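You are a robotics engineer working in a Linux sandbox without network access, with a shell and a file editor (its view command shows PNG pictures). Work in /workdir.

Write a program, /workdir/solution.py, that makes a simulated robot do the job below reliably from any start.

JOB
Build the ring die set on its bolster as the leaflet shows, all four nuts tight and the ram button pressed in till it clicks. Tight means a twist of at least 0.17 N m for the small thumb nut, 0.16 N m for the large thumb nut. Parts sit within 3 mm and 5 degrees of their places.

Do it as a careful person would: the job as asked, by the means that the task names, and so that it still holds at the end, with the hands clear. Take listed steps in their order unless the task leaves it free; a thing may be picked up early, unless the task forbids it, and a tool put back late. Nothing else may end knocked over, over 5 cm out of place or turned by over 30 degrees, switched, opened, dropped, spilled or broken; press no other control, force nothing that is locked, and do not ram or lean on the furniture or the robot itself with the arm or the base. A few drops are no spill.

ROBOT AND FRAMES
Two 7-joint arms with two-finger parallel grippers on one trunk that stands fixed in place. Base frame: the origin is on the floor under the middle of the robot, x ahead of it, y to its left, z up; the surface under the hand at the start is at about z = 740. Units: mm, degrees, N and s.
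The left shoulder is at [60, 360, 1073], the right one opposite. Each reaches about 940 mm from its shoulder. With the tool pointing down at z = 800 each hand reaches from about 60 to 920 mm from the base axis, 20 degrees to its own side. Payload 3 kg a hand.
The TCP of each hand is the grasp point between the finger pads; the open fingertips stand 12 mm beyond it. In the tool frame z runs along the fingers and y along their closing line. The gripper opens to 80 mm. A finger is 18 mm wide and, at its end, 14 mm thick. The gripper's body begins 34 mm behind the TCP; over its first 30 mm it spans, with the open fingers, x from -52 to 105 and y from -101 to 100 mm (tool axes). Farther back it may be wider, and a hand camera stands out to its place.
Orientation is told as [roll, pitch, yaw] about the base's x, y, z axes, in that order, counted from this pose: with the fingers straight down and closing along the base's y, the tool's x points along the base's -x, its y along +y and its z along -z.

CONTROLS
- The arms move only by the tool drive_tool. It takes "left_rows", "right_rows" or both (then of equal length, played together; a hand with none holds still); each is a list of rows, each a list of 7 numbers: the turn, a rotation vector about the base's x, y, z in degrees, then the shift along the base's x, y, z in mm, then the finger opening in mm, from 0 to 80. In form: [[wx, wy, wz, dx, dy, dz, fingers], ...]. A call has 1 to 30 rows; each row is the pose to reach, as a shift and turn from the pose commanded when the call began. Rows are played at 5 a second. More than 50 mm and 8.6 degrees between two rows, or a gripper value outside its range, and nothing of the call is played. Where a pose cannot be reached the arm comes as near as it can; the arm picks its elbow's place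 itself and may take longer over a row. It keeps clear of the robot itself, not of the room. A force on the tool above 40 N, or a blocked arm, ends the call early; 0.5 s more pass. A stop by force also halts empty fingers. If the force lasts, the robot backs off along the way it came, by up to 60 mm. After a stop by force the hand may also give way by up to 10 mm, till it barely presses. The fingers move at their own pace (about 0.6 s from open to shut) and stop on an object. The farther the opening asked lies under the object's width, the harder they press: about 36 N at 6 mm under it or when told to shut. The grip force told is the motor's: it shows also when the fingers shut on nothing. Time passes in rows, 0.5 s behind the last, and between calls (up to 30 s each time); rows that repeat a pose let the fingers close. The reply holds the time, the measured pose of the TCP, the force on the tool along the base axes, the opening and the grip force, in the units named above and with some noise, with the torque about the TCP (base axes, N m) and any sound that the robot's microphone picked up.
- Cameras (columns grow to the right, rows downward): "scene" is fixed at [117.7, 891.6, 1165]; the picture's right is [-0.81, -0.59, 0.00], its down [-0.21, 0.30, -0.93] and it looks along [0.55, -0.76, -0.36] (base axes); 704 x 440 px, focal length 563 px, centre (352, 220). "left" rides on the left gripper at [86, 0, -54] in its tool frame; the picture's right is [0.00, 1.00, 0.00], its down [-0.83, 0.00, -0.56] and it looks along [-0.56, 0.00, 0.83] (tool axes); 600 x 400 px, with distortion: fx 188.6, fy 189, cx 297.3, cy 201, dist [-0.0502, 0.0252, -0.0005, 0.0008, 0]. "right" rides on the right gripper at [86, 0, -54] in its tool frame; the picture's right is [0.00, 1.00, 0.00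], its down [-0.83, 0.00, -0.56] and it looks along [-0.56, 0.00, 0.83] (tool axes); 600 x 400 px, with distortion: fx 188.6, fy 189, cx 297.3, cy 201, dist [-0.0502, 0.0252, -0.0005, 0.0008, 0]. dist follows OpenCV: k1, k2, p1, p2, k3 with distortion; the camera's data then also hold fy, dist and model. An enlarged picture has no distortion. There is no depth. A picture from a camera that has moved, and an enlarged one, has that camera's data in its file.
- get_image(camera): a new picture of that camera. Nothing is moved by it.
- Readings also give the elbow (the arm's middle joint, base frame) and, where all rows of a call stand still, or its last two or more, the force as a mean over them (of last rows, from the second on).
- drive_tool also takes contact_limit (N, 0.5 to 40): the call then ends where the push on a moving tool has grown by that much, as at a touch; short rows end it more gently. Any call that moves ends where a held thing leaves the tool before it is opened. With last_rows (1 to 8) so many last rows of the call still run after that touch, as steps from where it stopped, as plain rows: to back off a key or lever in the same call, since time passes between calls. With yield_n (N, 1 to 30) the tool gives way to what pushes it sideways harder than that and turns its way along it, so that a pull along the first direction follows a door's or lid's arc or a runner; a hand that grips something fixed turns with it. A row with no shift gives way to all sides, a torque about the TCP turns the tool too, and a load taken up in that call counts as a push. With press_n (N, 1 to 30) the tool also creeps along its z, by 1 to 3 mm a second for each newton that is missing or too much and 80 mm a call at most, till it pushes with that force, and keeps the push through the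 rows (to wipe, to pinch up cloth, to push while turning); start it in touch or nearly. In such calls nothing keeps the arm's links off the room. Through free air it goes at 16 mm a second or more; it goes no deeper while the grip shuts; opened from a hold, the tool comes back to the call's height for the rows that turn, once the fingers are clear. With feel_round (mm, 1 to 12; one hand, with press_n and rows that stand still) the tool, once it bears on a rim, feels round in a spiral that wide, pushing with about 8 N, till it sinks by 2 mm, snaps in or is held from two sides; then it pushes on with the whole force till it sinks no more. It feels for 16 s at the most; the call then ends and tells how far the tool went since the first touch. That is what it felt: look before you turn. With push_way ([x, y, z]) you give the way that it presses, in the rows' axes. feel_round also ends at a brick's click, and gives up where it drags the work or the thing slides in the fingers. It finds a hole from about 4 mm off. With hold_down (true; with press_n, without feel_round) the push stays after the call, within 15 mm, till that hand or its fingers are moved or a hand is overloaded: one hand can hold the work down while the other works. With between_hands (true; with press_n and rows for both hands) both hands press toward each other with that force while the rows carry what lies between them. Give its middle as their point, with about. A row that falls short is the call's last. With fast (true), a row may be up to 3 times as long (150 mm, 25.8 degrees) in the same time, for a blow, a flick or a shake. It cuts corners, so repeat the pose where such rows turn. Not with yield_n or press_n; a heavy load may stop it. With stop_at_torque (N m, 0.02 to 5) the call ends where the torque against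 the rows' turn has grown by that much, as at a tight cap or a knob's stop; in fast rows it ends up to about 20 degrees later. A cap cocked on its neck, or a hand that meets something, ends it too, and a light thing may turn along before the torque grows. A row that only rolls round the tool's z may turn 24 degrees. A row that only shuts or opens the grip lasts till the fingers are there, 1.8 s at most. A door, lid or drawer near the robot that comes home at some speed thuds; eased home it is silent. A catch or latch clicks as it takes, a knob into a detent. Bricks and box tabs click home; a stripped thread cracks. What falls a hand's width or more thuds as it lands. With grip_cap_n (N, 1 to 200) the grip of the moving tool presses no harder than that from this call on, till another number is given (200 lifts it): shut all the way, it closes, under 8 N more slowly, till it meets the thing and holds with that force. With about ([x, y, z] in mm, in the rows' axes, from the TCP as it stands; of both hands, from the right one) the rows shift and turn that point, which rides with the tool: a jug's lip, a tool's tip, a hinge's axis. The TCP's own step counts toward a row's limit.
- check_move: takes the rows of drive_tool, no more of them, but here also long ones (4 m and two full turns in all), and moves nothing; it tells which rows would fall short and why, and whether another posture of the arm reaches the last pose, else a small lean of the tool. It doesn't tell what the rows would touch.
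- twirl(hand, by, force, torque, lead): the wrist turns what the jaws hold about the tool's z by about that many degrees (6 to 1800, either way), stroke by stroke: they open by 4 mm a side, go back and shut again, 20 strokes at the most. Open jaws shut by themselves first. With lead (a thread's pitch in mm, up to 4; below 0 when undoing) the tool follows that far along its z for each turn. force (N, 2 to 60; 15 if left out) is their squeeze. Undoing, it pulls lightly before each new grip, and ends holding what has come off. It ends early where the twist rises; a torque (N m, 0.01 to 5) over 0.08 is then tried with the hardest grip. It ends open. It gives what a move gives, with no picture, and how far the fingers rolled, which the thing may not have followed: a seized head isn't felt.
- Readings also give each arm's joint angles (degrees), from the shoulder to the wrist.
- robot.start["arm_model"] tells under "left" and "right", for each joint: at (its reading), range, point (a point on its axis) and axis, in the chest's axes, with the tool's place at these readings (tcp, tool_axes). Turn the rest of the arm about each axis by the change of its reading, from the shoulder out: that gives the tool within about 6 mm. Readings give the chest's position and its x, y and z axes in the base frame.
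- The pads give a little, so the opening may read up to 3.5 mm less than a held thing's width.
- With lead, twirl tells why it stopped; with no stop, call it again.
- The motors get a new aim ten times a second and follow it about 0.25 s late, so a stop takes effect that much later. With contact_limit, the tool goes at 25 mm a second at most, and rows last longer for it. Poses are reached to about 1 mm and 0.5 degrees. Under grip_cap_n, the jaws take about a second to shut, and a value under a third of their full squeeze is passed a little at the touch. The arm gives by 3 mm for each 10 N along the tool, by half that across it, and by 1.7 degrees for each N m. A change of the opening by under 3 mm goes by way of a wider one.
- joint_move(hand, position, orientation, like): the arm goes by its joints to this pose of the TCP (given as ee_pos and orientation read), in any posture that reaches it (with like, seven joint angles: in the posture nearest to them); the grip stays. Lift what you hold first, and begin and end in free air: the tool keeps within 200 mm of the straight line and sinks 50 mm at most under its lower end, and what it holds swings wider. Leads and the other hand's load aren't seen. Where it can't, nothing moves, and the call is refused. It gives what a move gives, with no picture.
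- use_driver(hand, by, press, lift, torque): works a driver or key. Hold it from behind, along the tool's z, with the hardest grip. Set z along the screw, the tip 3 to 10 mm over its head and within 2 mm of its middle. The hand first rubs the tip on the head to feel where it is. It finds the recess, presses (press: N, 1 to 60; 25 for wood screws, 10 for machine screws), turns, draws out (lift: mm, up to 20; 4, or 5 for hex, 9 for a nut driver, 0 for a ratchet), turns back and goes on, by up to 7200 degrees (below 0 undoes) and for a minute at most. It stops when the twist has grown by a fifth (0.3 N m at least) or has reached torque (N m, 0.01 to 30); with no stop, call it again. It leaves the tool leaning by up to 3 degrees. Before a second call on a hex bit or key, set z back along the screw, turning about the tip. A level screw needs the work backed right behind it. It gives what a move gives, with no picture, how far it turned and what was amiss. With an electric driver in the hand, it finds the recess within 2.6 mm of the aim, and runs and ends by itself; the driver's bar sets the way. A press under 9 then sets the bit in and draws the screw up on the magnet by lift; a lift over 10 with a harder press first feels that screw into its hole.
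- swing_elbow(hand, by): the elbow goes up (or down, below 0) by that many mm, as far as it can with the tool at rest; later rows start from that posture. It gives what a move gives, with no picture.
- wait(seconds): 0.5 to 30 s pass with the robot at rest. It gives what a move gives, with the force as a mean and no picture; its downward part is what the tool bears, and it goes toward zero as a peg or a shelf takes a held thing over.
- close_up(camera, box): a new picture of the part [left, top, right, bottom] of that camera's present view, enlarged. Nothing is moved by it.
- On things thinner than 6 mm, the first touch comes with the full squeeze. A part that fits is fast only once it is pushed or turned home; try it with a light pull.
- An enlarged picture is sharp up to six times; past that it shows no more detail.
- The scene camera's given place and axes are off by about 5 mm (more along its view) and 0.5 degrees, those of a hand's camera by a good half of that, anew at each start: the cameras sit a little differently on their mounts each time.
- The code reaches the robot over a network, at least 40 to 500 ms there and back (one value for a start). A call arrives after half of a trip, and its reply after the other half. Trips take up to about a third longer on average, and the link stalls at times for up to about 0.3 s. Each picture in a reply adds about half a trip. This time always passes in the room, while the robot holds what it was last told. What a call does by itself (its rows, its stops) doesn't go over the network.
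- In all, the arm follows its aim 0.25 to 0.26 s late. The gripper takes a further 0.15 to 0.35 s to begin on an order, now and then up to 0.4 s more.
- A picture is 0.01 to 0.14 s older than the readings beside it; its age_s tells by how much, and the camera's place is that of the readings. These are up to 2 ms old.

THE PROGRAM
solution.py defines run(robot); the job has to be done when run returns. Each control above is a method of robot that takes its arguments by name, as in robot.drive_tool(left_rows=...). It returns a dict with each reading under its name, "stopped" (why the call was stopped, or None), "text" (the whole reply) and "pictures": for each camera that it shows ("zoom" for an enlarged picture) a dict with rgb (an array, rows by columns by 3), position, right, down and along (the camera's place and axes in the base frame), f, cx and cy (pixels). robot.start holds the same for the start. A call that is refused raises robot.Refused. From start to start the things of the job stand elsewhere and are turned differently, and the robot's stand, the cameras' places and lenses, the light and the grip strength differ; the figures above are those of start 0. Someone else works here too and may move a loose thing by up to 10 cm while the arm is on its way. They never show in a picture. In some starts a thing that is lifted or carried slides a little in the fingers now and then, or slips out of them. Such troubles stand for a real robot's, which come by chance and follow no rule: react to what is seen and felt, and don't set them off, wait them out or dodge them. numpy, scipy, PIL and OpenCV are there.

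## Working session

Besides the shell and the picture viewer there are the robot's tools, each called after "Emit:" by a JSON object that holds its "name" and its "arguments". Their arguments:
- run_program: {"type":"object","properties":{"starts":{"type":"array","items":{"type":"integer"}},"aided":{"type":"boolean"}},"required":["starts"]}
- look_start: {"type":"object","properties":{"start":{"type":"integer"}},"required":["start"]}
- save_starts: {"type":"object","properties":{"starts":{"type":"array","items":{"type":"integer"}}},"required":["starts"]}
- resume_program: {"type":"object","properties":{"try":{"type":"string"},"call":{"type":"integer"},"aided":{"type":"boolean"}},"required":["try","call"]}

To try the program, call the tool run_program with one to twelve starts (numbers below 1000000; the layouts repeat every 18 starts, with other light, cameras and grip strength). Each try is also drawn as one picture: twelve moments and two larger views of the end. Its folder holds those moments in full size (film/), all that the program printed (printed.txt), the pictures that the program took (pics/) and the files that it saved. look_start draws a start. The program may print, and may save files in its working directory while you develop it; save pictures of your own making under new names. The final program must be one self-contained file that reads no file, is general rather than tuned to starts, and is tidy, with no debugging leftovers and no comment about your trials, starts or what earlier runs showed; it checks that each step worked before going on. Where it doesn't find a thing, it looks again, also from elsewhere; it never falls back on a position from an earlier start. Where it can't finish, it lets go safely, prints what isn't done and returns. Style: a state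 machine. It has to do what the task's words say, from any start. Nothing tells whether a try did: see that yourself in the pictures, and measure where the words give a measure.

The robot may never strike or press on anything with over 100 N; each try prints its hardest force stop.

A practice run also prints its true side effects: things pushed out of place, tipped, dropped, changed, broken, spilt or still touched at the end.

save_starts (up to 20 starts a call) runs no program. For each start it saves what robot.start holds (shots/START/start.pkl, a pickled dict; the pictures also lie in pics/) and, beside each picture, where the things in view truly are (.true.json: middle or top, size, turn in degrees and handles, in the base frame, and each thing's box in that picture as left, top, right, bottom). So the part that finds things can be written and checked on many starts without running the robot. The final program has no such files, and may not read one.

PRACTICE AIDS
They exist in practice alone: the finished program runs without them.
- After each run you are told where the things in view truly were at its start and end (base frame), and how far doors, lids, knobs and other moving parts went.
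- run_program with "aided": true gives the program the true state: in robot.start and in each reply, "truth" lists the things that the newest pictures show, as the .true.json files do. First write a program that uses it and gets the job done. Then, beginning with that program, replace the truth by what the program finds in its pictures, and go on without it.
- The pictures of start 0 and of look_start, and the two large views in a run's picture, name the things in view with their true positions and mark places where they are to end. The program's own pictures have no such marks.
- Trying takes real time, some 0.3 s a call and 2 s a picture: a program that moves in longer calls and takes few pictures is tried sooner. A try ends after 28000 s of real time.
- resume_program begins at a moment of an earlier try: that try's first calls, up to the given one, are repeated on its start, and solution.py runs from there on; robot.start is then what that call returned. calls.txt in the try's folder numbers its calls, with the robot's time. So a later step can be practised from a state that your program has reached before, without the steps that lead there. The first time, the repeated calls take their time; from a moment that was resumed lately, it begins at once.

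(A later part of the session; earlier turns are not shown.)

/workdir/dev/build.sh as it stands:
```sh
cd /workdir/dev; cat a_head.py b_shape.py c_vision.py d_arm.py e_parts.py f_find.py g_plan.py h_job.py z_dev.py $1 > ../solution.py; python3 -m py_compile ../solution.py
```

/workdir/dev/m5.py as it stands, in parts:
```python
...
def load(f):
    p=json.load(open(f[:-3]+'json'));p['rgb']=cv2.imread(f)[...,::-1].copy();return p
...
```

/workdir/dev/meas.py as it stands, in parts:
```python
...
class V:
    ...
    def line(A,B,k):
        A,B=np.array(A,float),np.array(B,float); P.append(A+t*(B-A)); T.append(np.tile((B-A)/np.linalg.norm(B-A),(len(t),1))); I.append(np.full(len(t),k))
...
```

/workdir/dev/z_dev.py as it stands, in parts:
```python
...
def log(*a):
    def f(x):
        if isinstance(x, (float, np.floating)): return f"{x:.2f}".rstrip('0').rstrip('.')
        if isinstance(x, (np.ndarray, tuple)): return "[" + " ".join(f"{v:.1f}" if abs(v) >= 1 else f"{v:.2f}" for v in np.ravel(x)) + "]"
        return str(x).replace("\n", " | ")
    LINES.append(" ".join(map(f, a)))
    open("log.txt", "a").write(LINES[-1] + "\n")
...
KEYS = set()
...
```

View /workdir/pics/ends029b.png

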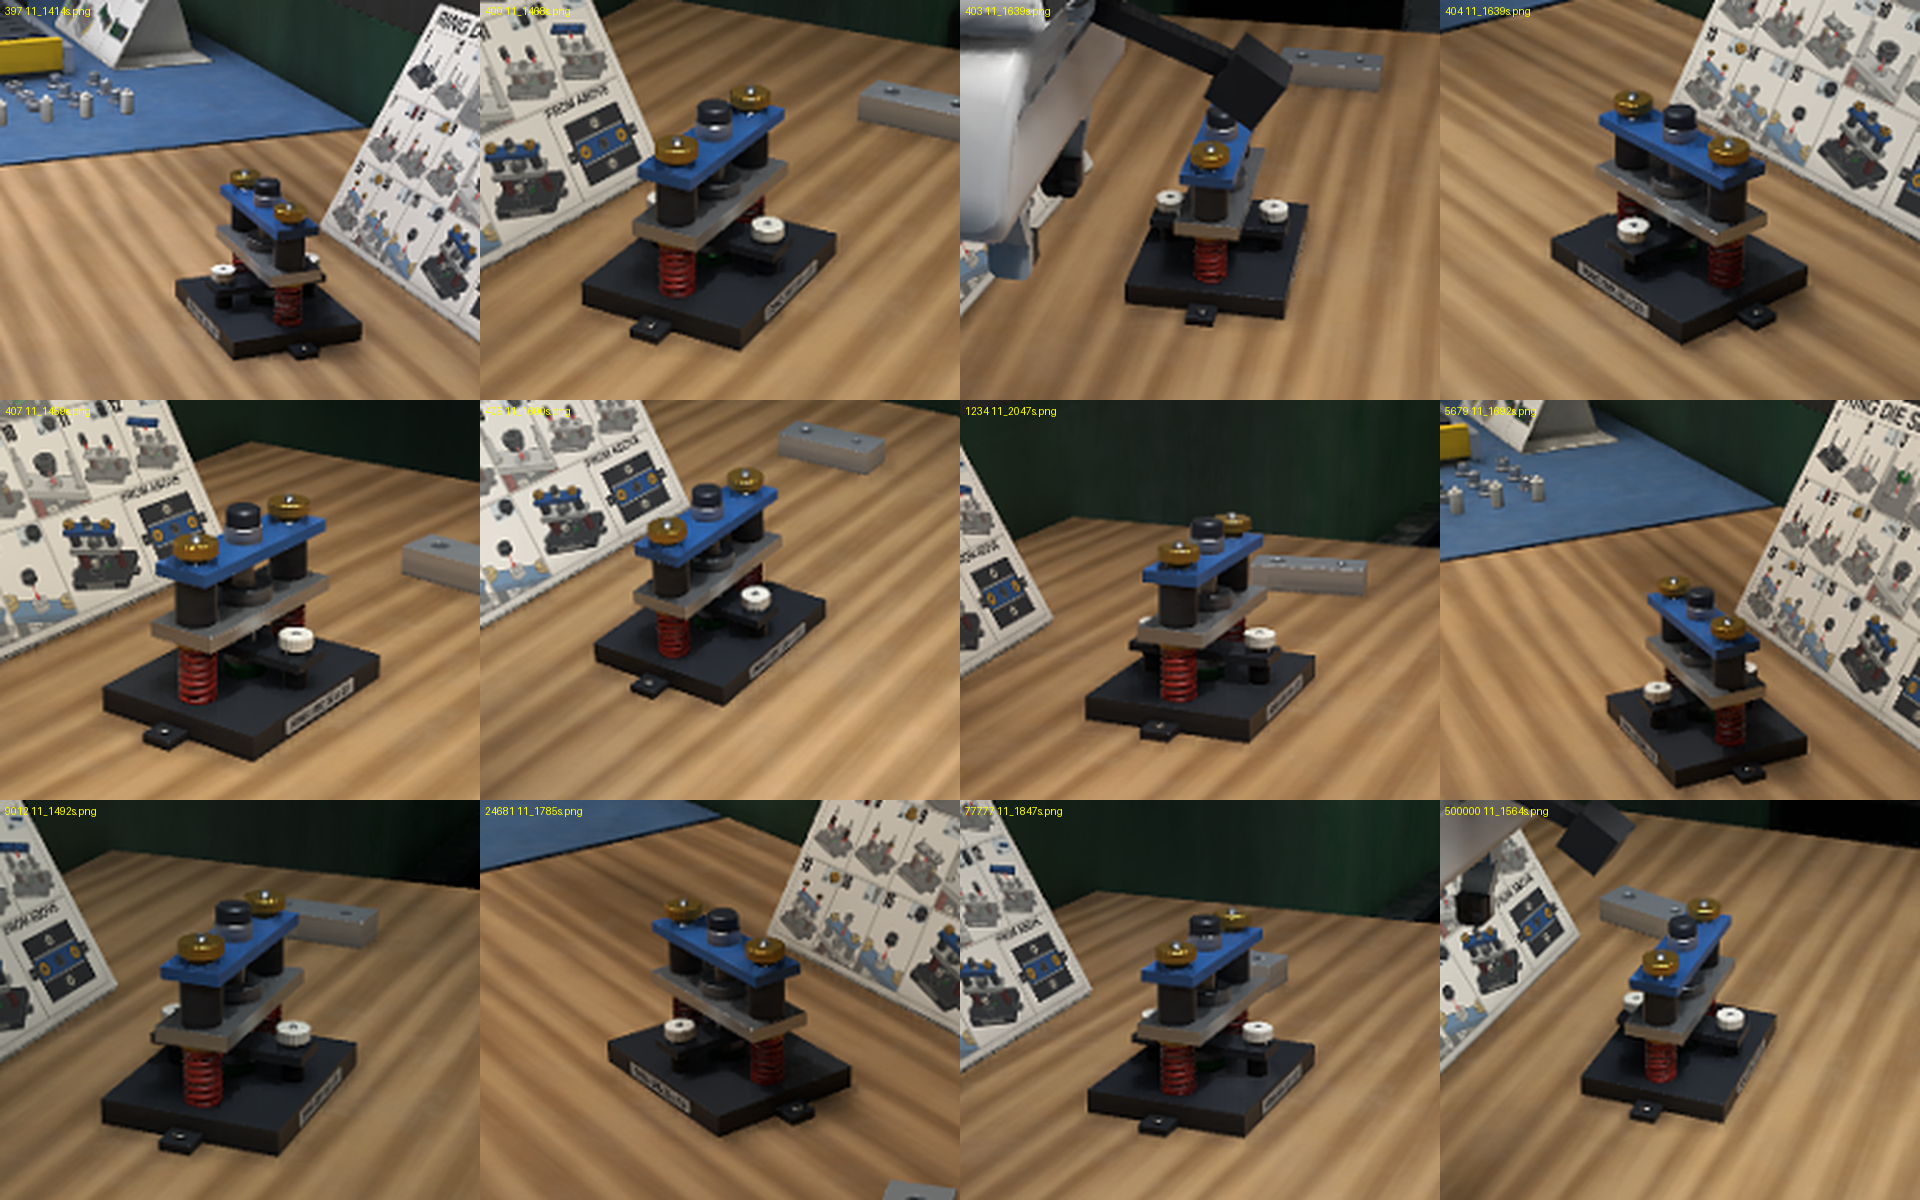

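```bash
cat > /tmp/m400.py <<'EOF'
import glob,os,json
from PIL import Image,ImageDraw
d='/workdir/runs/029_start400'
f=sorted(glob.glob(d+'/pics/*zoom.png'))
calls=[l.split() for l in open(d+'/calls.txt') if 'close_up' in l]
print(len(f),len(calls))
sel=[(c,p) for c,p in zip(calls,f) if 358<=int(c[0])<=407]
W,H=450,300
M=Image.new('RGB',(4*W,((len(sel)+3)//4)*H))
for i,(c,p) in enumerate(sel):
    im=Image.open(p).convert('RGB').resize((W,H),Image.LANCZOS)
    ImageDraw.Draw(im).text((5,5),f"call {c[0]} t {c[1]} {json.load(open(p[:-3]+'json'))['position']}",fill='yellow')
    M.paste(im,(i%4*W,i//4*H))
M.save('/workdir/pics/m400.png')
EOF
python3 /tmp/m400.py; cd /workdir/runs; awk '{d=$2-p; p=$2; printf "%s:%.1f%s ", $1, d, ($4=="drive_tool"?"":substr($4,1,2))} END{print ""}' 029_start400/calls.txt
```

```text
117 117
1:2.9 2:2.9 3:0.2cl 4:2.5 5:0.2cl 6:2.5 7:0.2cl 8:2.2 9:0.3cl 10:2.4 11:0.2cl 12:2.5 13:0.2cl 14:2.2 15:0.3cl 16:2.4 17:0.2cl 18:2.5 19:0.2cl 20:3.7 21:2.3 22:0.2cl 23:2.5 24:0.2cl 25:2.5 26:0.2cl 27:2.2 28:0.2cl 29:2.5 30:0.2cl 31:2.4 32:0.2cl 33:2.3 34:0.2cl 35:2.5 36:0.2cl 37:2.4 38:0.3cl 39:4.3 40:0.2cl 41:3.2 42:0.2cl 43:2.9 44:0.2cl 45:3.9 46:0.2cl 47:2.8 48:0.2cl 49:4.3 50:3.8 51:0.2cl 52:3.1 53:0.2cl 54:3.2 55:0.3cl 56:2.8 57:0.2cl 58:3.9 59:0.2cl 60:2.8 61:0.2cl 62:27.9 63:0.2cl 64:1.5 65:2.5 66:1.9 67:0.2cl 68:2.1 69:4.7 70:0.2cl 71:2.1 72:2.3 73:1.3 74:1.6 75:0.2cl 76:4.8 77:0.2cl 78:1.5 79:2.5 80:1.7 81:0.2cl 82:2.1 83:6.5 84:0.2cl 85:3.8 86:1.7 87:1.8 88:1.5 89:0.2cl 90:3.9 91:0.2cl 92:1.9 93:2.6 94:1.7 95:0.2cl 96:2.1 97:4.9 98:0.2cl 99:4.9 100:2.3 101:1.7 102:1.6 103:0.2cl 104:3.9 105:0.2cl 106:1.4 107:2.6 108:1.7 109:1.7 110:1.8 111:2.4 112:0.2cl 113:5.0 114:0.2cl 115:5.3 116:0.2cl 117:1.4 118:2.6 119:1.7 120:0.2cl 121:2.1 122:5.5 123:0.2cl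 124:4.8 125:1.7 126:1.9 127:1.5 128:0.3cl 129:4.5 130:0.3cl 131:1.4 132:2.5 133:1.7 134:0.3cl 135:2.1 136:5.4 137:0.2cl 138:2.6 139:13.7 140:12.9 141:1.1 142:13.1 143:1.9 144:12.4 145:1.1 146:13.3 147:0.9 148:13.5 149:1.2 150:11.9 151:1.1 152:11.9 153:1.2 154:11.9 155:0.9 156:12.5 157:0.9 158:12.4 159:1.1 160:12.7 161:1.2 162:12.1 163:0.9 164:11.9 165:1.1 166:12.5 167:1.1 168:12.4 169:1.1 170:13.1 171:1.3 172:3.2 173:1.1 174:1.1 175:1.1 176:1.2 177:2.3 178:1.3 179:1.3 180:1.7 181:0.2cl 182:6.0 183:1.9 184:2.8 185:0.2cl 186:1.4 187:2.6 188:1.7 189:0.2cl 190:2.0 191:7.5 192:1.7 193:0.3cl 194:2.5 195:12.7 196:12.5 197:1.1 198:11.7 199:2.0 200:12.4 201:1.2 202:11.7 203:0.9 204:12.5 205:1.1 206:11.8 207:1.1 208:12.1 209:1.2 210:12.5 211:1.1 212:12.3 213:1.1 214:12.0 215:1.1 216:13.1 217:1.1 218:12.2 219:1.1 220:11.7 221:1.1 222:12.3 223:1.1 224:12.8 225:1.1 226:11.9 227:1.1 228:3.3 229:1.1 230:1.1 231:1.2 232:1.5 233:1.3 234:1.3 235:1.6 236:0.2cl 237:3.1 238:0.2cl 239:1.5 240:2.5 241:1.7 242:0.3cl 243:2.0 244:5.9 245:0.2cl 246:5.3 247:1.9 248:1.8 249:1.5 250:0.2cl 251:5.4 252:0.3cl 253:1.4 254:2.6 255:1.7 256:0.2cl 257:2.1 258:6.0 259:0.3cl 260:5.2 261:2.0 262:1.7 263:1.5 264:0.2cl 265:4.4 266:0.2cl 267:1.4 268:2.6 269:1.7 270:0.2cl 271:2.1 272:7.0 273:0.3cl 274:2.1 275:0.2cl 276:3.2 277:9.9 278:0.9 279:1.7 280:1.7 281:1.6 282:0.2cl 283:5.7 284:0.2cl 285:1.5 286:2.5 287:1.5 288:0.2cl 289:2.1 290:5.7 291:0.2cl 292:3.0 293:7.0 294:0.9 295:1.7 296:1.7 297:1.7 298:0.2cl 299:5.8 300:0.2cl 301:1.4 302:2.6 303:1.7 304:0.2cl 305:2.1 306:6.1 307:0.2cl 308:5.8 309:1.7 310:2.2 311:1.5 312:0.2cl 313:6.9 314:0.2cl 315:1.5 316:2.5 317:1.7 318:0.2cl 319:2.1 320:4.4 321:0.2cl 322:3.4 323:1.7 324:1.4 325:1.5 326:0.2cl 327:6.6ch 328:5.1 329:1.5 330:0.2cl 331:1.5 332:2.5 333:1.7 334:0.2cl 335:2.1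 336:4.4 337:0.2cl 338:4.9 339:2.4 340:1.7 341:1.5 342:0.2cl 343:1.1ch 344:5.4 345:0.2cl 346:1.5 347:2.5 348:1.7 349:0.2cl 350:2.1 351:7.7 352:0.2cl 353:5.3 354:1.7 355:1.7 356:1.5 357:0.3cl 358:6.0 359:1.3 360:3.8 361:0.2cl 362:1.4 363:2.6 364:1.7 365:0.2cl 366:2.4 367:2.0 368:0.2cl 369:5.4 370:0.1cl 371:2.6 372:0.2cl 373:1.5 374:2.5 375:1.9 376:0.2cl 377:2.1 378:6.2 379:2.0 380:0.2cl 381:5.1 382:0.3cl 383:2.5 384:0.2cl 385:1.5 386:2.5 387:1.8 388:0.2cl 389:2.0 390:5.5 391:0.2cl 392:3.1 393:7.2 394:0.9 395:2.5 396:1.4 397:1.5 398:0.2cl 399:5.2 400:0.2cl 401:1.5 402:2.5 403:1.7 404:0.2cl 405:2.1 406:7.4 407:0.2cl 408:2.3 409:7.6 410:5.3 411:5.0 412:5.3 413:4.7 414:5.3 415:5.4 416:5.1 417:4.5 418:5.2 419:5.1 420:5.2 421:5.3 422:5.2 423:5.2 424:5.1 425:6.2 426:1.1 427:1.1 428:1.2 429:1.5 430:1.3 431:1.3 432:1.6 433:0.2cl 434:1.2ch 435:3.5 436:0.2cl 437:1.5 438:2.5 439:1.7 440:0.2cl 441:2.1 442:8.2 443:1.8 444:0.2cl 445:2.4 446:8.4 447:4.9 448:5.4 449:5.3 450:5.4 451:5.0 452:5.4 453:5.4 454:5.3 455:5.1 456:5.1 457:5.4 458:5.3 459:5.4 460:5.1 461:5.2 462:6.3 463:3.9 464:1.2 465:1.1 466:1.1 467:1.1 468:2.0 469:1.3 470:1.3 471:1.7 472:0.2cl 473:5.3 474:3.3 475:0.2cl 476:1.4 477:2.5 478:1.6 479:0.2cl 480:2.1 481:7.2 482:0.2cl 483:3.7 484:2.2 485:1.3 486:1.5 487:0.2cl 488:5.6 489:0.2cl 490:1.5 491:2.5 492:1.9 493:0.2cl 494:2.1 495:7.3 496:0.2cl 497:2.3 498:1.9 499:1.3 500:1.6 501:0.2cl 502:4.4 503:1.1 504:1.2 
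```

View /workdir/pics/m400.png

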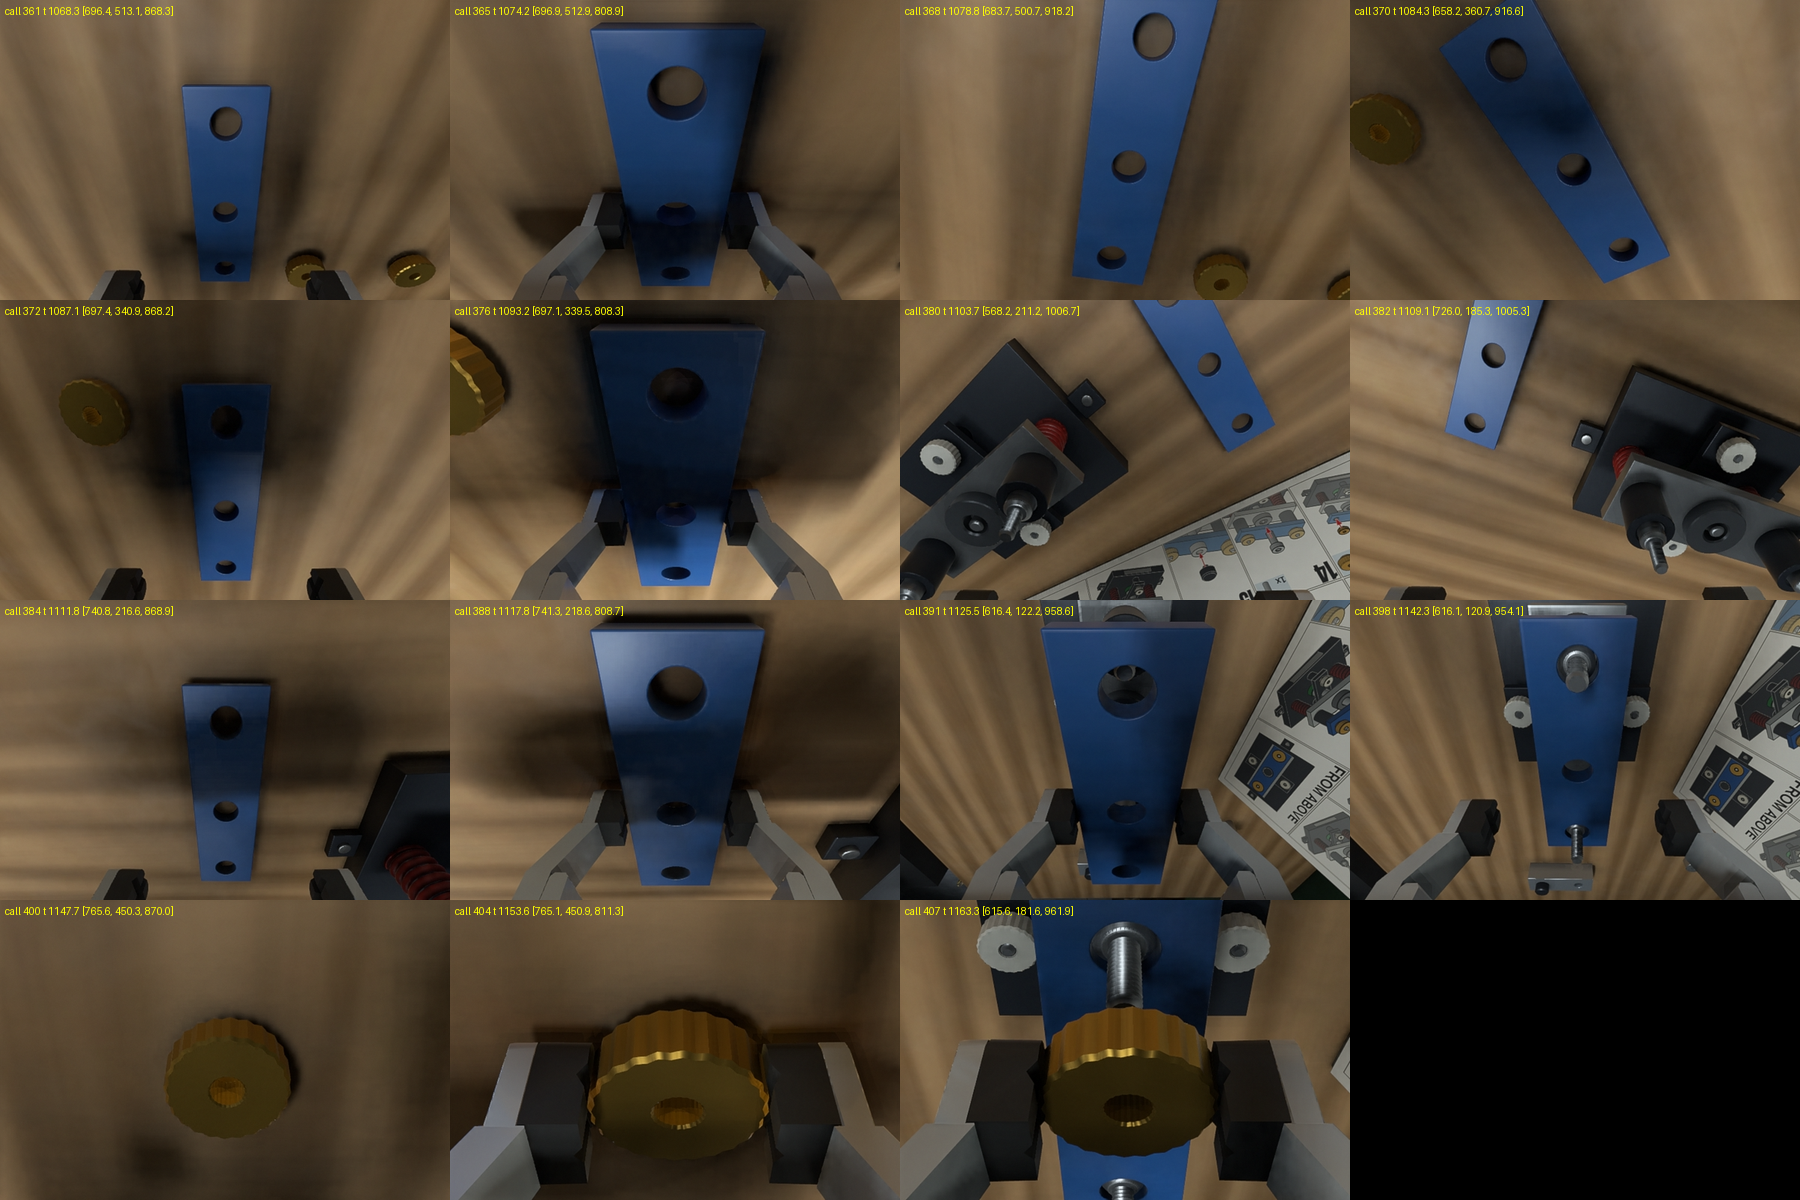

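```bash
sed -i 's/358<=int(c\[0\])<=407/103<=int(c[0])<=130/; s/m400.png/m400b.png/' /tmp/m400.py; python3 /tmp/m400.py
```

```text
117 117
```

View /workdir/pics/m400b.png

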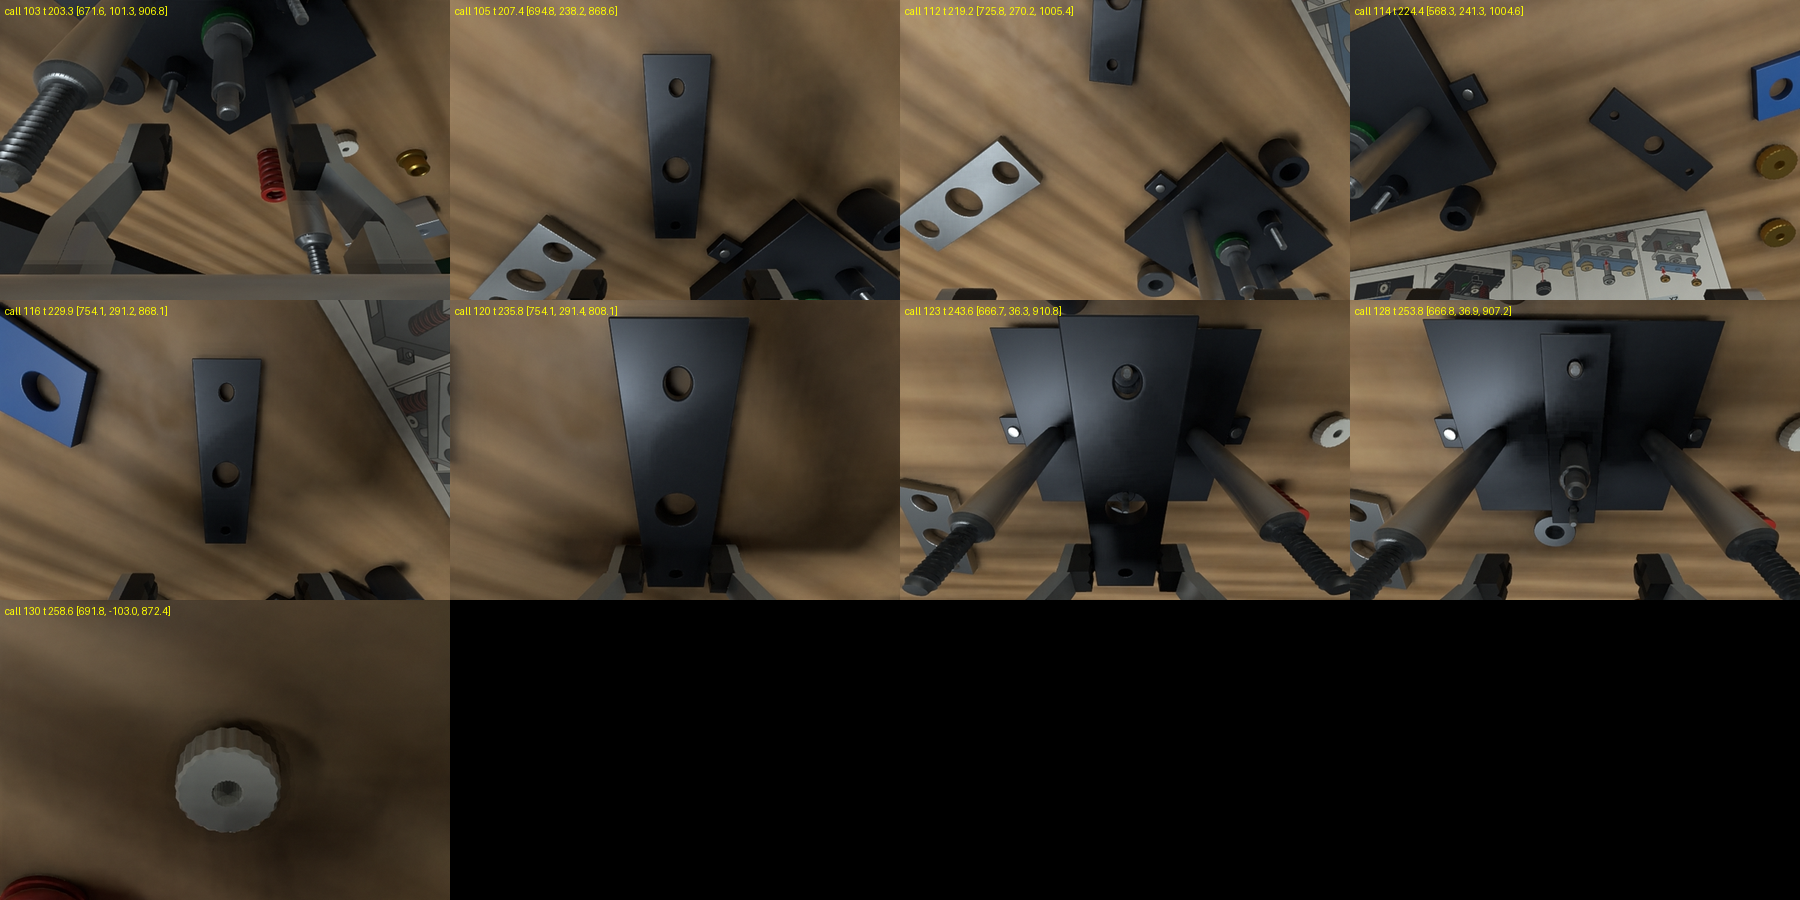

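```bash
cd /workdir; cmp solution.py dev/final_029.txt && cat > solution.py <<'EOF'
def run(robot):
    print(robot.start.get("stopped"))
    print(robot.start["text"][:900])
EOF
```

```text
(no output)
```

Emit:
{"name": "resume_program", "arguments": {"try": "029_start400", "call": 395, "aided": true}}

```text
start 400: the program ran to its end; ended at 1139 s after 0 calls; force stops 1, the hardest at 40 N; side effects: none; picture: runs/030_start400/film.png
truly, at the start (base frame, mm): core rod middle [502.0, -65.0, 779.0], turned 100.0 degrees; pressure pad middle [550.0, -231.0, 745.0], turned -122.0 degrees; lower punch middle [441.0, 51.0, 765.0], turned 159.0 degrees; clamp strap middle [654.0, 209.0, 744.0], turned 124.0 degrees; die spring middle [542.0, -126.0, 761.0], turned 139.0 degrees; guide bush middle [342.0, -74.0, 748.0], turned -42.0 degrees; stop collar middle [707.0, 72.0, 757.0], turned 99.0 degrees; die spring middle [768.0, -185.0, 761.0], turned -71.0 degrees; guide bush middle [659.0, -229.0, 748.0], turned 148.0 degrees; stop collar middle [851.0, -328.0, 757.0], turned -146.0 degrees; die plate middle [482.0, 268.0, 746.0], turned 165.0 degrees; ring die middle [522.0, 52.0, 752.0], turned 79.0 degrees; top plate middle [697.0, 425.0, 745.0], turned 90.0 degrees; upper punch middle [796.0, -236.0, 764.0], turned 12.0 degrees; ram button middle [550.0, -347.0, 771.0], turned 178.0 degrees; small thumb nut middle [616.0, -146.0, 748.0], turned -7.0 degrees
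truly, at the end (base frame, mm): core rod middle [616.0, 34.0, 791.0], turned 72.0 degrees; pressure pad middle [616.0, 34.0, 765.0], turned -113.0 degrees; lower punch middle [615.0, 35.0, 795.0], turned 157.0 degrees; clamp strap middle [615.0, 34.0, 782.0], turned 90.0 degrees; die spring middle [614.0, 93.0, 781.0], turned 159.0 degrees; guide bush middle [615.0, 93.0, 810.0], turned -41.0 degrees; stop collar middle [615.0, 93.0, 836.0], turned 90.0 degrees; die spring middle [614.0, -23.0, 781.0], turned -79.0 degrees; guide bush middle [615.0, -23.0, 810.0], turned 143.0 degrees; stop collar middle [614.0, -23.0, 836.0], turned -151.0 degrees; die plate middle [615.0, 36.0, 813.0], turned 90.0 degrees; ring die middle [615.0, 35.0, 819.0], turned 129.0 degrees; top plate middle [615.0, 34.0, 858.0], turned 90.0 degrees; upper punch middle [796.0, -236.0, 764.0], turned 12.0 degrees; ram button middle [550.0, -347.0, 771.0], turned 178.0 degrees; small thumb nut middle [661.0, 35.0, 793.0], turned -65.0 degrees
None
time: 1139.2
left_ee_pos: [615.5, 34.8, 867.5]
left_orientation: [-0.1, 0.4, -90.2]
left_ft_force: [-0.8, 0.4, 0.1]
left_mean force: [-0.02, 0.23, -0.48]
left_moment: [-0.03, 0.0, 0.02]
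left_finger_gap: 50.0
left_finger_force: 0.1
left_joint angles: [13.4, 32.9, 18.4, 105.4, -14.7, 44.3, -50.5]
left_elbow: [283.8, 283.6, 1292.8]
right_ee_pos: [660.3, -539.4, 1065.5]
right_orientation: [-0.2, 0.0, 0.0]
right_ft_force: [-0.6, 0.4, -0.4]
right_mean force: [-0.16, 0.01, 0.31]
right_moment: [0.02, 0.0, 0.01]
right_finger_gap: 60.0
right_finger_force: 0.1
right_joint angles: [-21.4, 13.9, 5.3, 101.2, -1.7, 65.0, -15.6]
right_elbow: [206.9, -414.4, 1361.9]
left joints allow a turn about the tool's z of: [180.0, -210.0]
chest position: [0.2, -0.0, 1072.9]
chest axes: [[1.0, 0.0, 0.0], [0.0, 1.0, 0.0], [0.0, 0.0, 1.0]]
stops so far: 1, the hardest at 40 N
```

```bash
cd /workdir; cp solution.py dev/probe.txt; cp dev/final_029.txt solution.py; md5sum solution.py
```

```text
614991e0a03e36fa541429e07be28f45  solution.py
```

```bash
cd /workdir; cp dev/probe.txt solution.py; sed -i 's/\[:900\]//' solution.py
```

```text
(no output)
```

Emit:
{"name": "resume_program", "arguments": {"try": "029_start400", "call": 393, "aided": true}}

```text
start 400: the program ran to its end; ended at 1136 s after 0 calls; force stops 1, the hardest at 40 N; side effects: ds head is still touched; picture: runs/031_start400/film.png
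truly, at the start (base frame, mm): core rod middle [502.0, -65.0, 779.0], turned 100.0 degrees; pressure pad middle [550.0, -231.0, 745.0], turned -122.0 degrees; lower punch middle [441.0, 51.0, 765.0], turned 159.0 degrees; clamp strap middle [654.0, 209.0, 744.0], turned 124.0 degrees; die spring middle [542.0, -126.0, 761.0], turned 139.0 degrees; guide bush middle [342.0, -74.0, 748.0], turned -42.0 degrees; stop collar middle [707.0, 72.0, 757.0], turned 99.0 degrees; die spring middle [768.0, -185.0, 761.0], turned -71.0 degrees; guide bush middle [659.0, -229.0, 748.0], turned 148.0 degrees; stop collar middle [851.0, -328.0, 757.0], turned -146.0 degrees; die plate middle [482.0, 268.0, 746.0], turned 165.0 degrees; ring die middle [522.0, 52.0, 752.0], turned 79.0 degrees; top plate middle [697.0, 425.0, 745.0], turned 90.0 degrees; upper punch middle [796.0, -236.0, 764.0], turned 12.0 degrees; ram button middle [550.0, -347.0, 771.0], turned 178.0 degrees; small thumb nut middle [616.0, -146.0, 748.0], turned -7.0 degrees
truly, at the end (base frame, mm): core rod middle [616.0, 34.0, 791.0], turned 72.0 degrees; pressure pad middle [616.0, 34.0, 765.0], turned -113.0 degrees; lower punch middle [615.0, 35.0, 795.0], turned 157.0 degrees; clamp strap middle [615.0, 34.0, 782.0], turned 90.0 degrees; die spring middle [614.0, 93.0, 781.0], turned 159.0 degrees; guide bush middle [615.0, 93.0, 810.0], turned -41.0 degrees; stop collar middle [615.0, 93.0, 836.0], turned 90.0 degrees; die spring middle [614.0, -23.0, 781.0], turned -79.0 degrees; guide bush middle [615.0, -23.0, 810.0], turned 143.0 degrees; stop collar middle [614.0, -23.0, 836.0], turned -151.0 degrees; die plate middle [615.0, 36.0, 813.0], turned 90.0 degrees; ring die middle [615.0, 35.0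, 819.0], turned 128.0 degrees; top plate middle [615.0, 34.0, 858.0], turned 89.0 degrees; upper punch middle [796.0, -236.0, 764.0], turned 12.0 degrees; ram button middle [550.0, -347.0, 771.0], turned 178.0 degrees; small thumb nut middle [661.0, 35.0, 793.0], turned -65.0 degrees
stopped in row 3 (left hand): it sank and bears again, or is held from two sides; the commanded pose is now the measured one
time: 1135.8
left_ee_pos: [615.2, 34.8, 867.5]
left_orientation: [-0.1, 0.4, -90.7]
left_ft_force: [-1.3, 0.9, -1.5]
left_mean force: [-1.81, -0.99, 2.76]
left_moment: [0.03, -0.03, 0.05]
left_finger_gap: 44.0
left_finger_force: 43.7
left_joint angles: [13.3, 32.9, 18.5, 105.5, -14.7, 44.3, -51.0]
left_elbow: [283.8, 283.6, 1292.8]
right_ee_pos: [660.4, -539.5, 1065.5]
right_orientation: [-0.2, 0.0, 0.0]
right_ft_force: [-0.5, 0.5, -0.4]
right_mean force: [-0.08, 0.0, 0.15]
right_moment: [0.01, 0.01, 0.01]
right_finger_gap: 60.0
right_finger_force: 0.1
right_joint angles: [-21.4, 13.9, 5.3, 101.2, -1.7, 65.0, -15.6]
right_elbow: [206.9, -414.4, 1361.9]
left joints allow a turn about the tool's z of: [180.0, -210.0]
the left tool went since the first touch: [-0.6, -1.2, 0.0]
chest position: [0.3, -0.0, 1072.9]
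chest axes: [[1.0, 0.0, -0.0001], [0.0, 1.0, 0.0], [0.0001, 0.0, 1.0]]
stops so far: 1, the hardest at 40 N
stopped in row 3 (left hand): it sank and bears again, or is held from two sides; the commanded pose is now the measured one
```

```bash
cd /workdir; cp solution.py dev/probe.txt; cp dev/final_029.txt solution.py; md5sum solution.py
```

```text
614991e0a03e36fa541429e07be28f45  solution.py
```

```bash
cd /workdir; cat > solution.py <<'EOF'
def run(robot):
    print(robot.start.get("stopped"))
    print([line for line in robot.start["text"].split("\n") if "stop" in line or "force" in line or "ee_pos" in line])
EOF
```

```text
(no output)
```

Emit:
{"name": "resume_program", "arguments": {"try": "029_start400", "call": 236, "aided": true}}

```text
start 400: the program ran to its end; ended at 792 s after 0 calls; force stops 0; side effects: none; picture: runs/032_start400/film.png
truly, at the start (base frame, mm): core rod middle [502.0, -65.0, 779.0], turned 100.0 degrees; pressure pad middle [550.0, -231.0, 745.0], turned -122.0 degrees; lower punch middle [441.0, 51.0, 765.0], turned 159.0 degrees; clamp strap middle [654.0, 209.0, 744.0], turned 124.0 degrees; die spring middle [542.0, -126.0, 761.0], turned 139.0 degrees; guide bush middle [342.0, -74.0, 748.0], turned -42.0 degrees; stop collar middle [707.0, 72.0, 757.0], turned 99.0 degrees; die spring middle [768.0, -185.0, 761.0], turned -71.0 degrees; guide bush middle [659.0, -229.0, 748.0], turned 148.0 degrees; stop collar middle [851.0, -328.0, 757.0], turned -146.0 degrees; die plate middle [482.0, 268.0, 746.0], turned 165.0 degrees; ring die middle [522.0, 52.0, 752.0], turned 79.0 degrees; top plate middle [697.0, 425.0, 745.0], turned 90.0 degrees; upper punch middle [796.0, -236.0,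 764.0], turned 12.0 degrees; ram button middle [550.0, -347.0, 771.0], turned 178.0 degrees; small thumb nut middle [616.0, -146.0, 748.0], turned -7.0 degrees
truly, at the end (base frame, mm): core rod middle [616.0, 34.0, 791.0], turned 72.0 degrees; pressure pad middle [616.0, 34.0, 765.0], turned -113.0 degrees; lower punch middle [615.0, 35.0, 795.0], turned 157.0 degrees; clamp strap middle [615.0, 34.0, 782.0], turned 90.0 degrees; die spring middle [542.0, -126.0, 761.0], turned 139.0 degrees; guide bush middle [342.0, -74.0, 748.0], turned -42.0 degrees; stop collar middle [707.0, 72.0, 757.0], turned 99.0 degrees; die spring middle [768.0, -185.0, 761.0], turned -71.0 degrees; guide bush middle [659.0, -229.0, 748.0], turned 148.0 degrees; stop collar middle [851.0, -328.0, 757.0], turned -146.0 degrees; die plate middle [482.0, 268.0, 746.0], turned 165.0 degrees; ring die middle [522.0, 52.0, 752.0], turned 79.0 degrees; top plate middle [697.0, 425.0, 745.0], turned 90.0 degrees; upper punch middle [796.0, -236.0, 764.0], turned 12.0 degrees; ram button middle [550.0, -347.0, 771.0], turned 178.0 degrees; small thumb nut middle [661.0, 35.0, 793.0], turned -65.0 degrees
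None
[]
```

```bash
cd /workdir; cp solution.py dev/probe.txt; cp dev/final_029.txt solution.py; md5sum solution.py
```

```text
614991e0a03e36fa541429e07be28f45  solution.py
```

```bash
cd /workdir; cp dev/probe.txt solution.py
```

```text
(no output)
```

Emit:
{"name": "resume_program", "arguments": {"try": "029_start400", "call": 277, "aided": true}}

```text
start 400: the program ran to its end; ended at 878 s after 0 calls; force stops 1, the hardest at 40 N; side effects: ds leaflet is still touched; picture: runs/033_start400/film.png
truly, at the start (base frame, mm): core rod middle [502.0, -65.0, 779.0], turned 100.0 degrees; pressure pad middle [550.0, -231.0, 745.0], turned -122.0 degrees; lower punch middle [441.0, 51.0, 765.0], turned 159.0 degrees; clamp strap middle [654.0, 209.0, 744.0], turned 124.0 degrees; die spring middle [542.0, -126.0, 761.0], turned 139.0 degrees; guide bush middle [342.0, -74.0, 748.0], turned -42.0 degrees; stop collar middle [707.0, 72.0, 757.0], turned 99.0 degrees; die spring middle [768.0, -185.0, 761.0], turned -71.0 degrees; guide bush middle [659.0, -229.0, 748.0], turned 148.0 degrees; stop collar middle [851.0, -328.0, 757.0], turned -146.0 degrees; die plate middle [482.0, 268.0, 746.0], turned 165.0 degrees; ring die middle [522.0, 52.0, 752.0], turned 79.0 degrees; top plate middle [697.0, 425.0, 745.0], turned 90.0 degrees; upper punch middle [796.0, -236.0, 764.0], turned 12.0 degrees; ram button middle [550.0, -347.0, 771.0], turned 178.0 degrees; small thumb nut middle [616.0, -146.0, 748.0], turned -7.0 degrees
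truly, at the end (base frame, mm): core rod middle [616.0, 34.0, 791.0], turned 72.0 degrees; pressure pad middle [616.0, 34.0, 765.0], turned -113.0 degrees; lower punch middle [615.0, 35.0, 795.0], turned 157.0 degrees; clamp strap middle [615.0, 34.0, 782.0], turned 90.0 degrees; die spring middle [614.0, 93.0, 781.0], turned 159.0 degrees; guide bush middle [342.0, -74.0, 748.0], turned -42.0 degrees; stop collar middle [707.0, 72.0, 757.0], turned 99.0 degrees; die spring middle [769.0, -187.0, 761.0], turned -71.0 degrees; guide bush middle [659.0, -229.0, 748.0], turned 148.0 degrees; stop collar middle [851.0, -328.0, 757.0], turned -146.0 degrees; die plate middle [482.0, 268.0, 746.0], turned 165.0 degrees; ring die middle [522.0, 52.0, 752.0], turned 79.0 degrees; top plate middle [697.0, 425.0, 745.0], turned 90.0 degrees; upper punch middle [796.0, -236.0, 764.0], turned 12.0 degrees; ram button middle [550.0, -347.0, 771.0], turned 178.0 degrees; small thumb nut middle [661.0, 35.0, 793.0], turned -65.0 degrees
None
['left_ee_pos: [660.3, 539.9, 1066.1]', 'left_ft_force: [-0.8, 0.4, 0.1]', 'left_mean force: [0.03, 0.06, -0.01]', 'left_finger_force: 0.1', 'right_ee_pos: [770.4, -70.2, 801.1]', 'right_ft_force: [-1.5, 0.6, 0.0]', 'right_mean force: [-1.18, 0.03, 1.9]', 'right_finger_force: 31.0', 'stops so far: 1, the hardest at 40 N']
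```

```bash
cd /workdir; cp dev/final_029.txt solution.py; md5sum solution.py
```

```text
614991e0a03e36fa541429e07be28f45  solution.py
```

```bash
sed -i 's/103<=int(c\[0\])<=130/250<=int(c[0])<=298/; s/m400b.png/m400c.png/' /tmp/m400.py; python3 /tmp/m400.py
```

```text
117 117
```

View /workdir/pics/m400c.png

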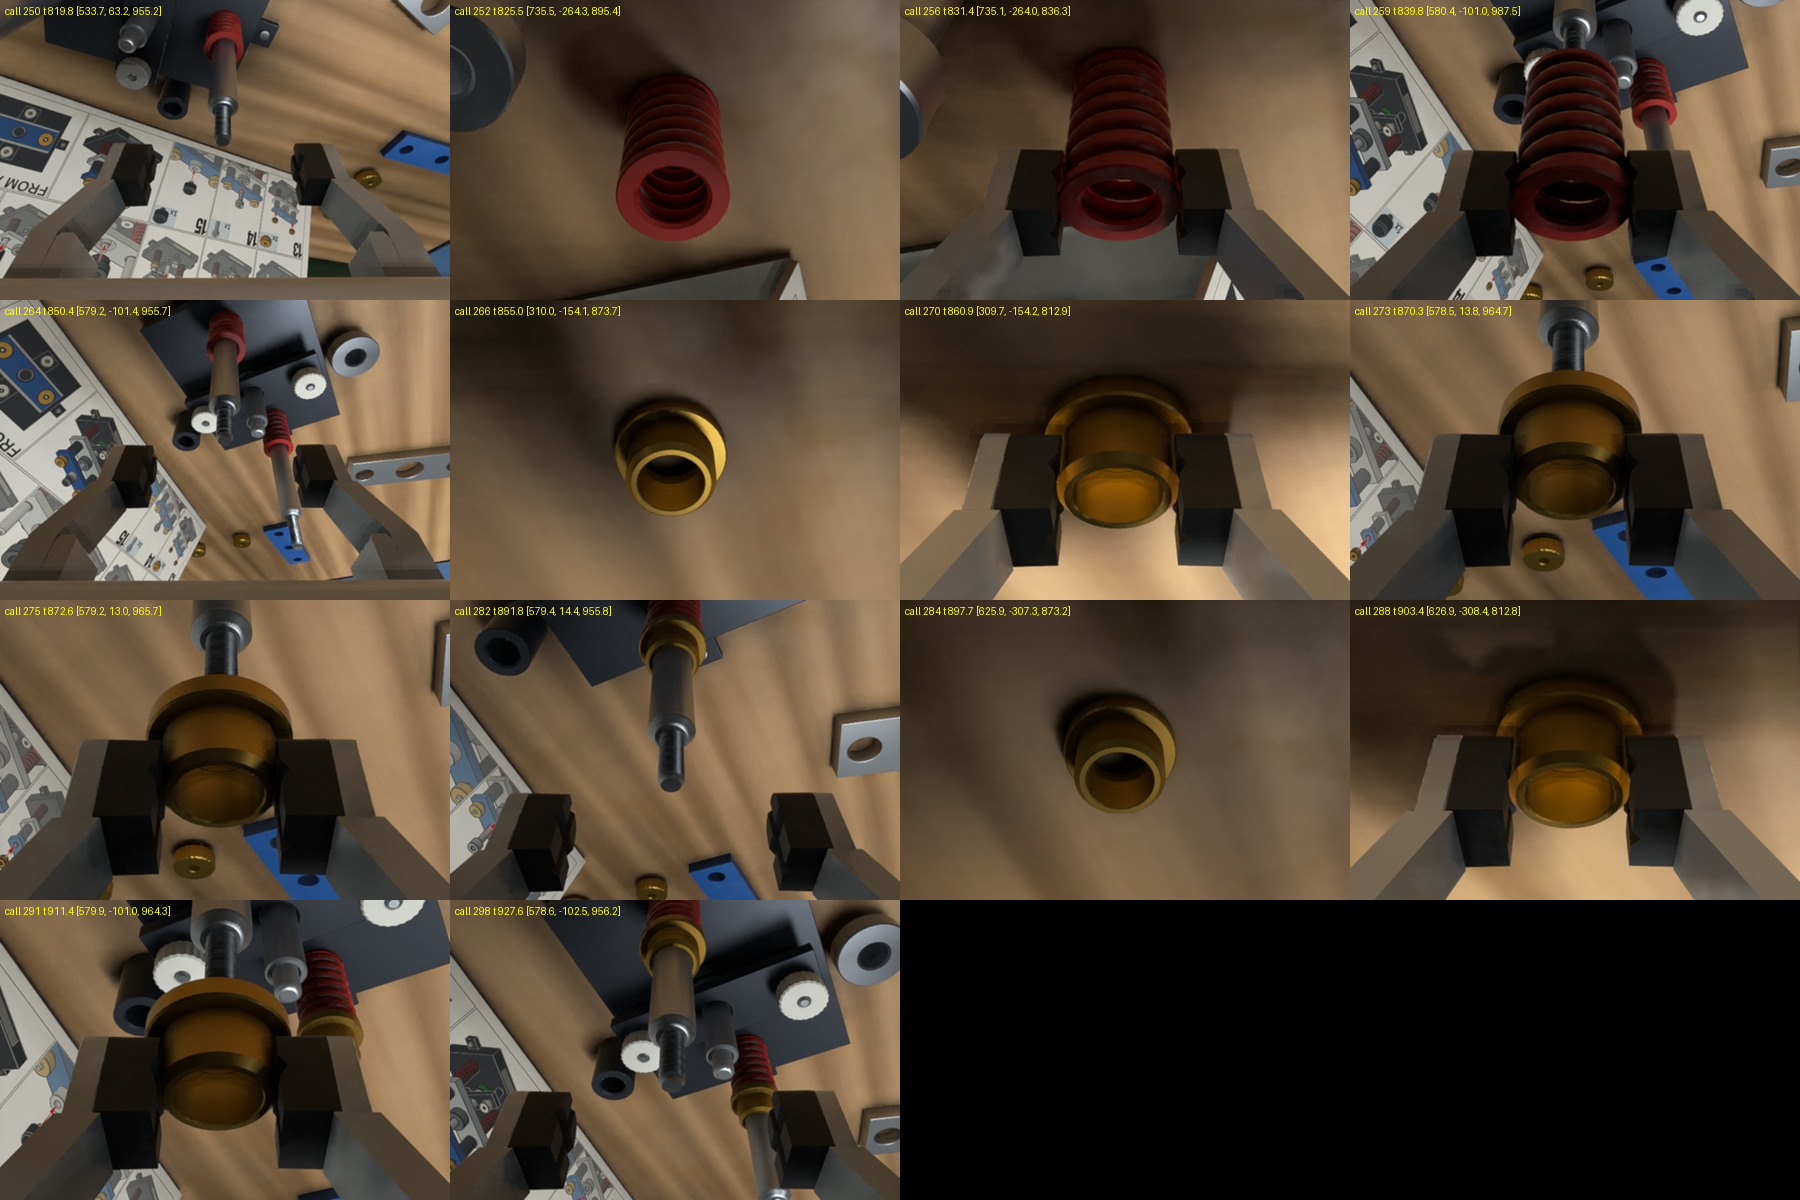

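```bash
cd /workdir/dev; cat >> z_dev.py <<'EOF'
        if line.startswith("stops so far") and line not in KEYS:
            KEYS.add(line); log("FORCE STOP", arm.side, reply.get("stopped"), reply["text"][:420], [f.name for f in __import__("traceback").extract_stack()][-8:])
EOF
sh build.sh; tail -8 ../solution.py
```

```text
def noted(arm, reply):
    new = {k for k in reply if k not in KEYS and not k.startswith("stopped")}
    if new and KEYS and "time" in KEYS and not all(k.startswith(("left", "right")) for k in new): log("KEYS", {k: str(reply[k])[:200] for k in new if k != "pictures"})
    KEYS.update(new)
    for line in reply.get("text", "").split("\n"):
        if line.startswith("heard"): log("SOUND", line)
        if line.startswith("stops so far") and line not in KEYS:
            KEYS.add(line); log("FORCE STOP", arm.side, reply.get("stopped"), reply["text"][:420], [f.name for f in __import__("traceback").extract_stack()][-8:])
```

Emit:
{"name": "run_program", "arguments": {"starts": [400], "aided": true}}

```text
start 400: the program ran to its end; ended at 1430 s after 495 calls; force stops 0; side effects: none; picture: runs/034_start400/film.png
truly, at the start (base frame, mm): core rod middle [502.0, -65.0, 779.0], turned 100.0 degrees; pressure pad middle [550.0, -231.0, 745.0], turned -122.0 degrees; lower punch middle [441.0, 51.0, 765.0], turned 159.0 degrees; clamp strap middle [654.0, 209.0, 744.0], turned 124.0 degrees; die spring middle [542.0, -126.0, 761.0], turned 139.0 degrees; guide bush middle [342.0, -74.0, 748.0], turned -42.0 degrees; stop collar middle [707.0, 72.0, 757.0], turned 99.0 degrees; die spring middle [768.0, -185.0, 761.0], turned -71.0 degrees; guide bush middle [659.0, -229.0, 748.0], turned 148.0 degrees; stop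 collar middle [851.0, -328.0, 757.0], turned -146.0 degrees; die plate middle [482.0, 268.0, 746.0], turned 165.0 degrees; ring die middle [522.0, 52.0, 752.0], turned 79.0 degrees; top plate middle [697.0, 425.0, 745.0], turned 90.0 degrees; upper punch middle [796.0, -236.0, 764.0], turned 12.0 degrees; ram button middle [550.0, -347.0, 771.0], turned 178.0 degrees; small thumb nut middle [616.0, -146.0, 748.0], turned -7.0 degrees
truly, at the end (base frame, mm): core rod middle [615.0, 35.0, 792.0], turned 75.0 degrees; pressure pad middle [615.0, 35.0, 765.0], turned -124.0 degrees; lower punch middle [616.0, 35.0, 795.0], turned 157.0 degrees; clamp strap middle [615.0, 34.0, 782.0], turned 90.0 degrees; die spring middle [615.0, 93.0, 781.0], turned 159.0 degrees; guide bush middle [615.0, 93.0, 810.0], turned -39.0 degrees; stop collar middle [615.0, 93.0, 836.0], turned 89.0 degrees; die spring middle [616.0, -24.0, 781.0], turned -70.0 degrees; guide bush middle [615.0, -23.0, 810.0], turned 124.0 degrees; stop collar middle [615.0, -23.0, 836.0], turned -151.0 degrees; die plate middle [616.0, 35.0, 813.0], turned 90.0 degrees; ring die middle [616.0, 35.0, 819.0], turned 127.0 degrees; top plate middle [615.0, 35.0, 858.0], turned 90.0 degrees; upper punch middle [616.0, 35.0, 851.0], turned 18.0 degrees; ram button middle [616.0, 35.0, 878.0], turned -180.0 degrees; small thumb nut middle [661.0, 35.0, 793.0], turned -66.0 degrees
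The small thumb nut stands a twist of 0.24 N m.
The small thumb nut stands a twist of 0.23 N m.
The guide bush slipped out of the fingers.
The large thumb nut stands a twist of 0.24 N m.
The large thumb nut stands a twist of 0.30 N m.
The ring die set is built.
```

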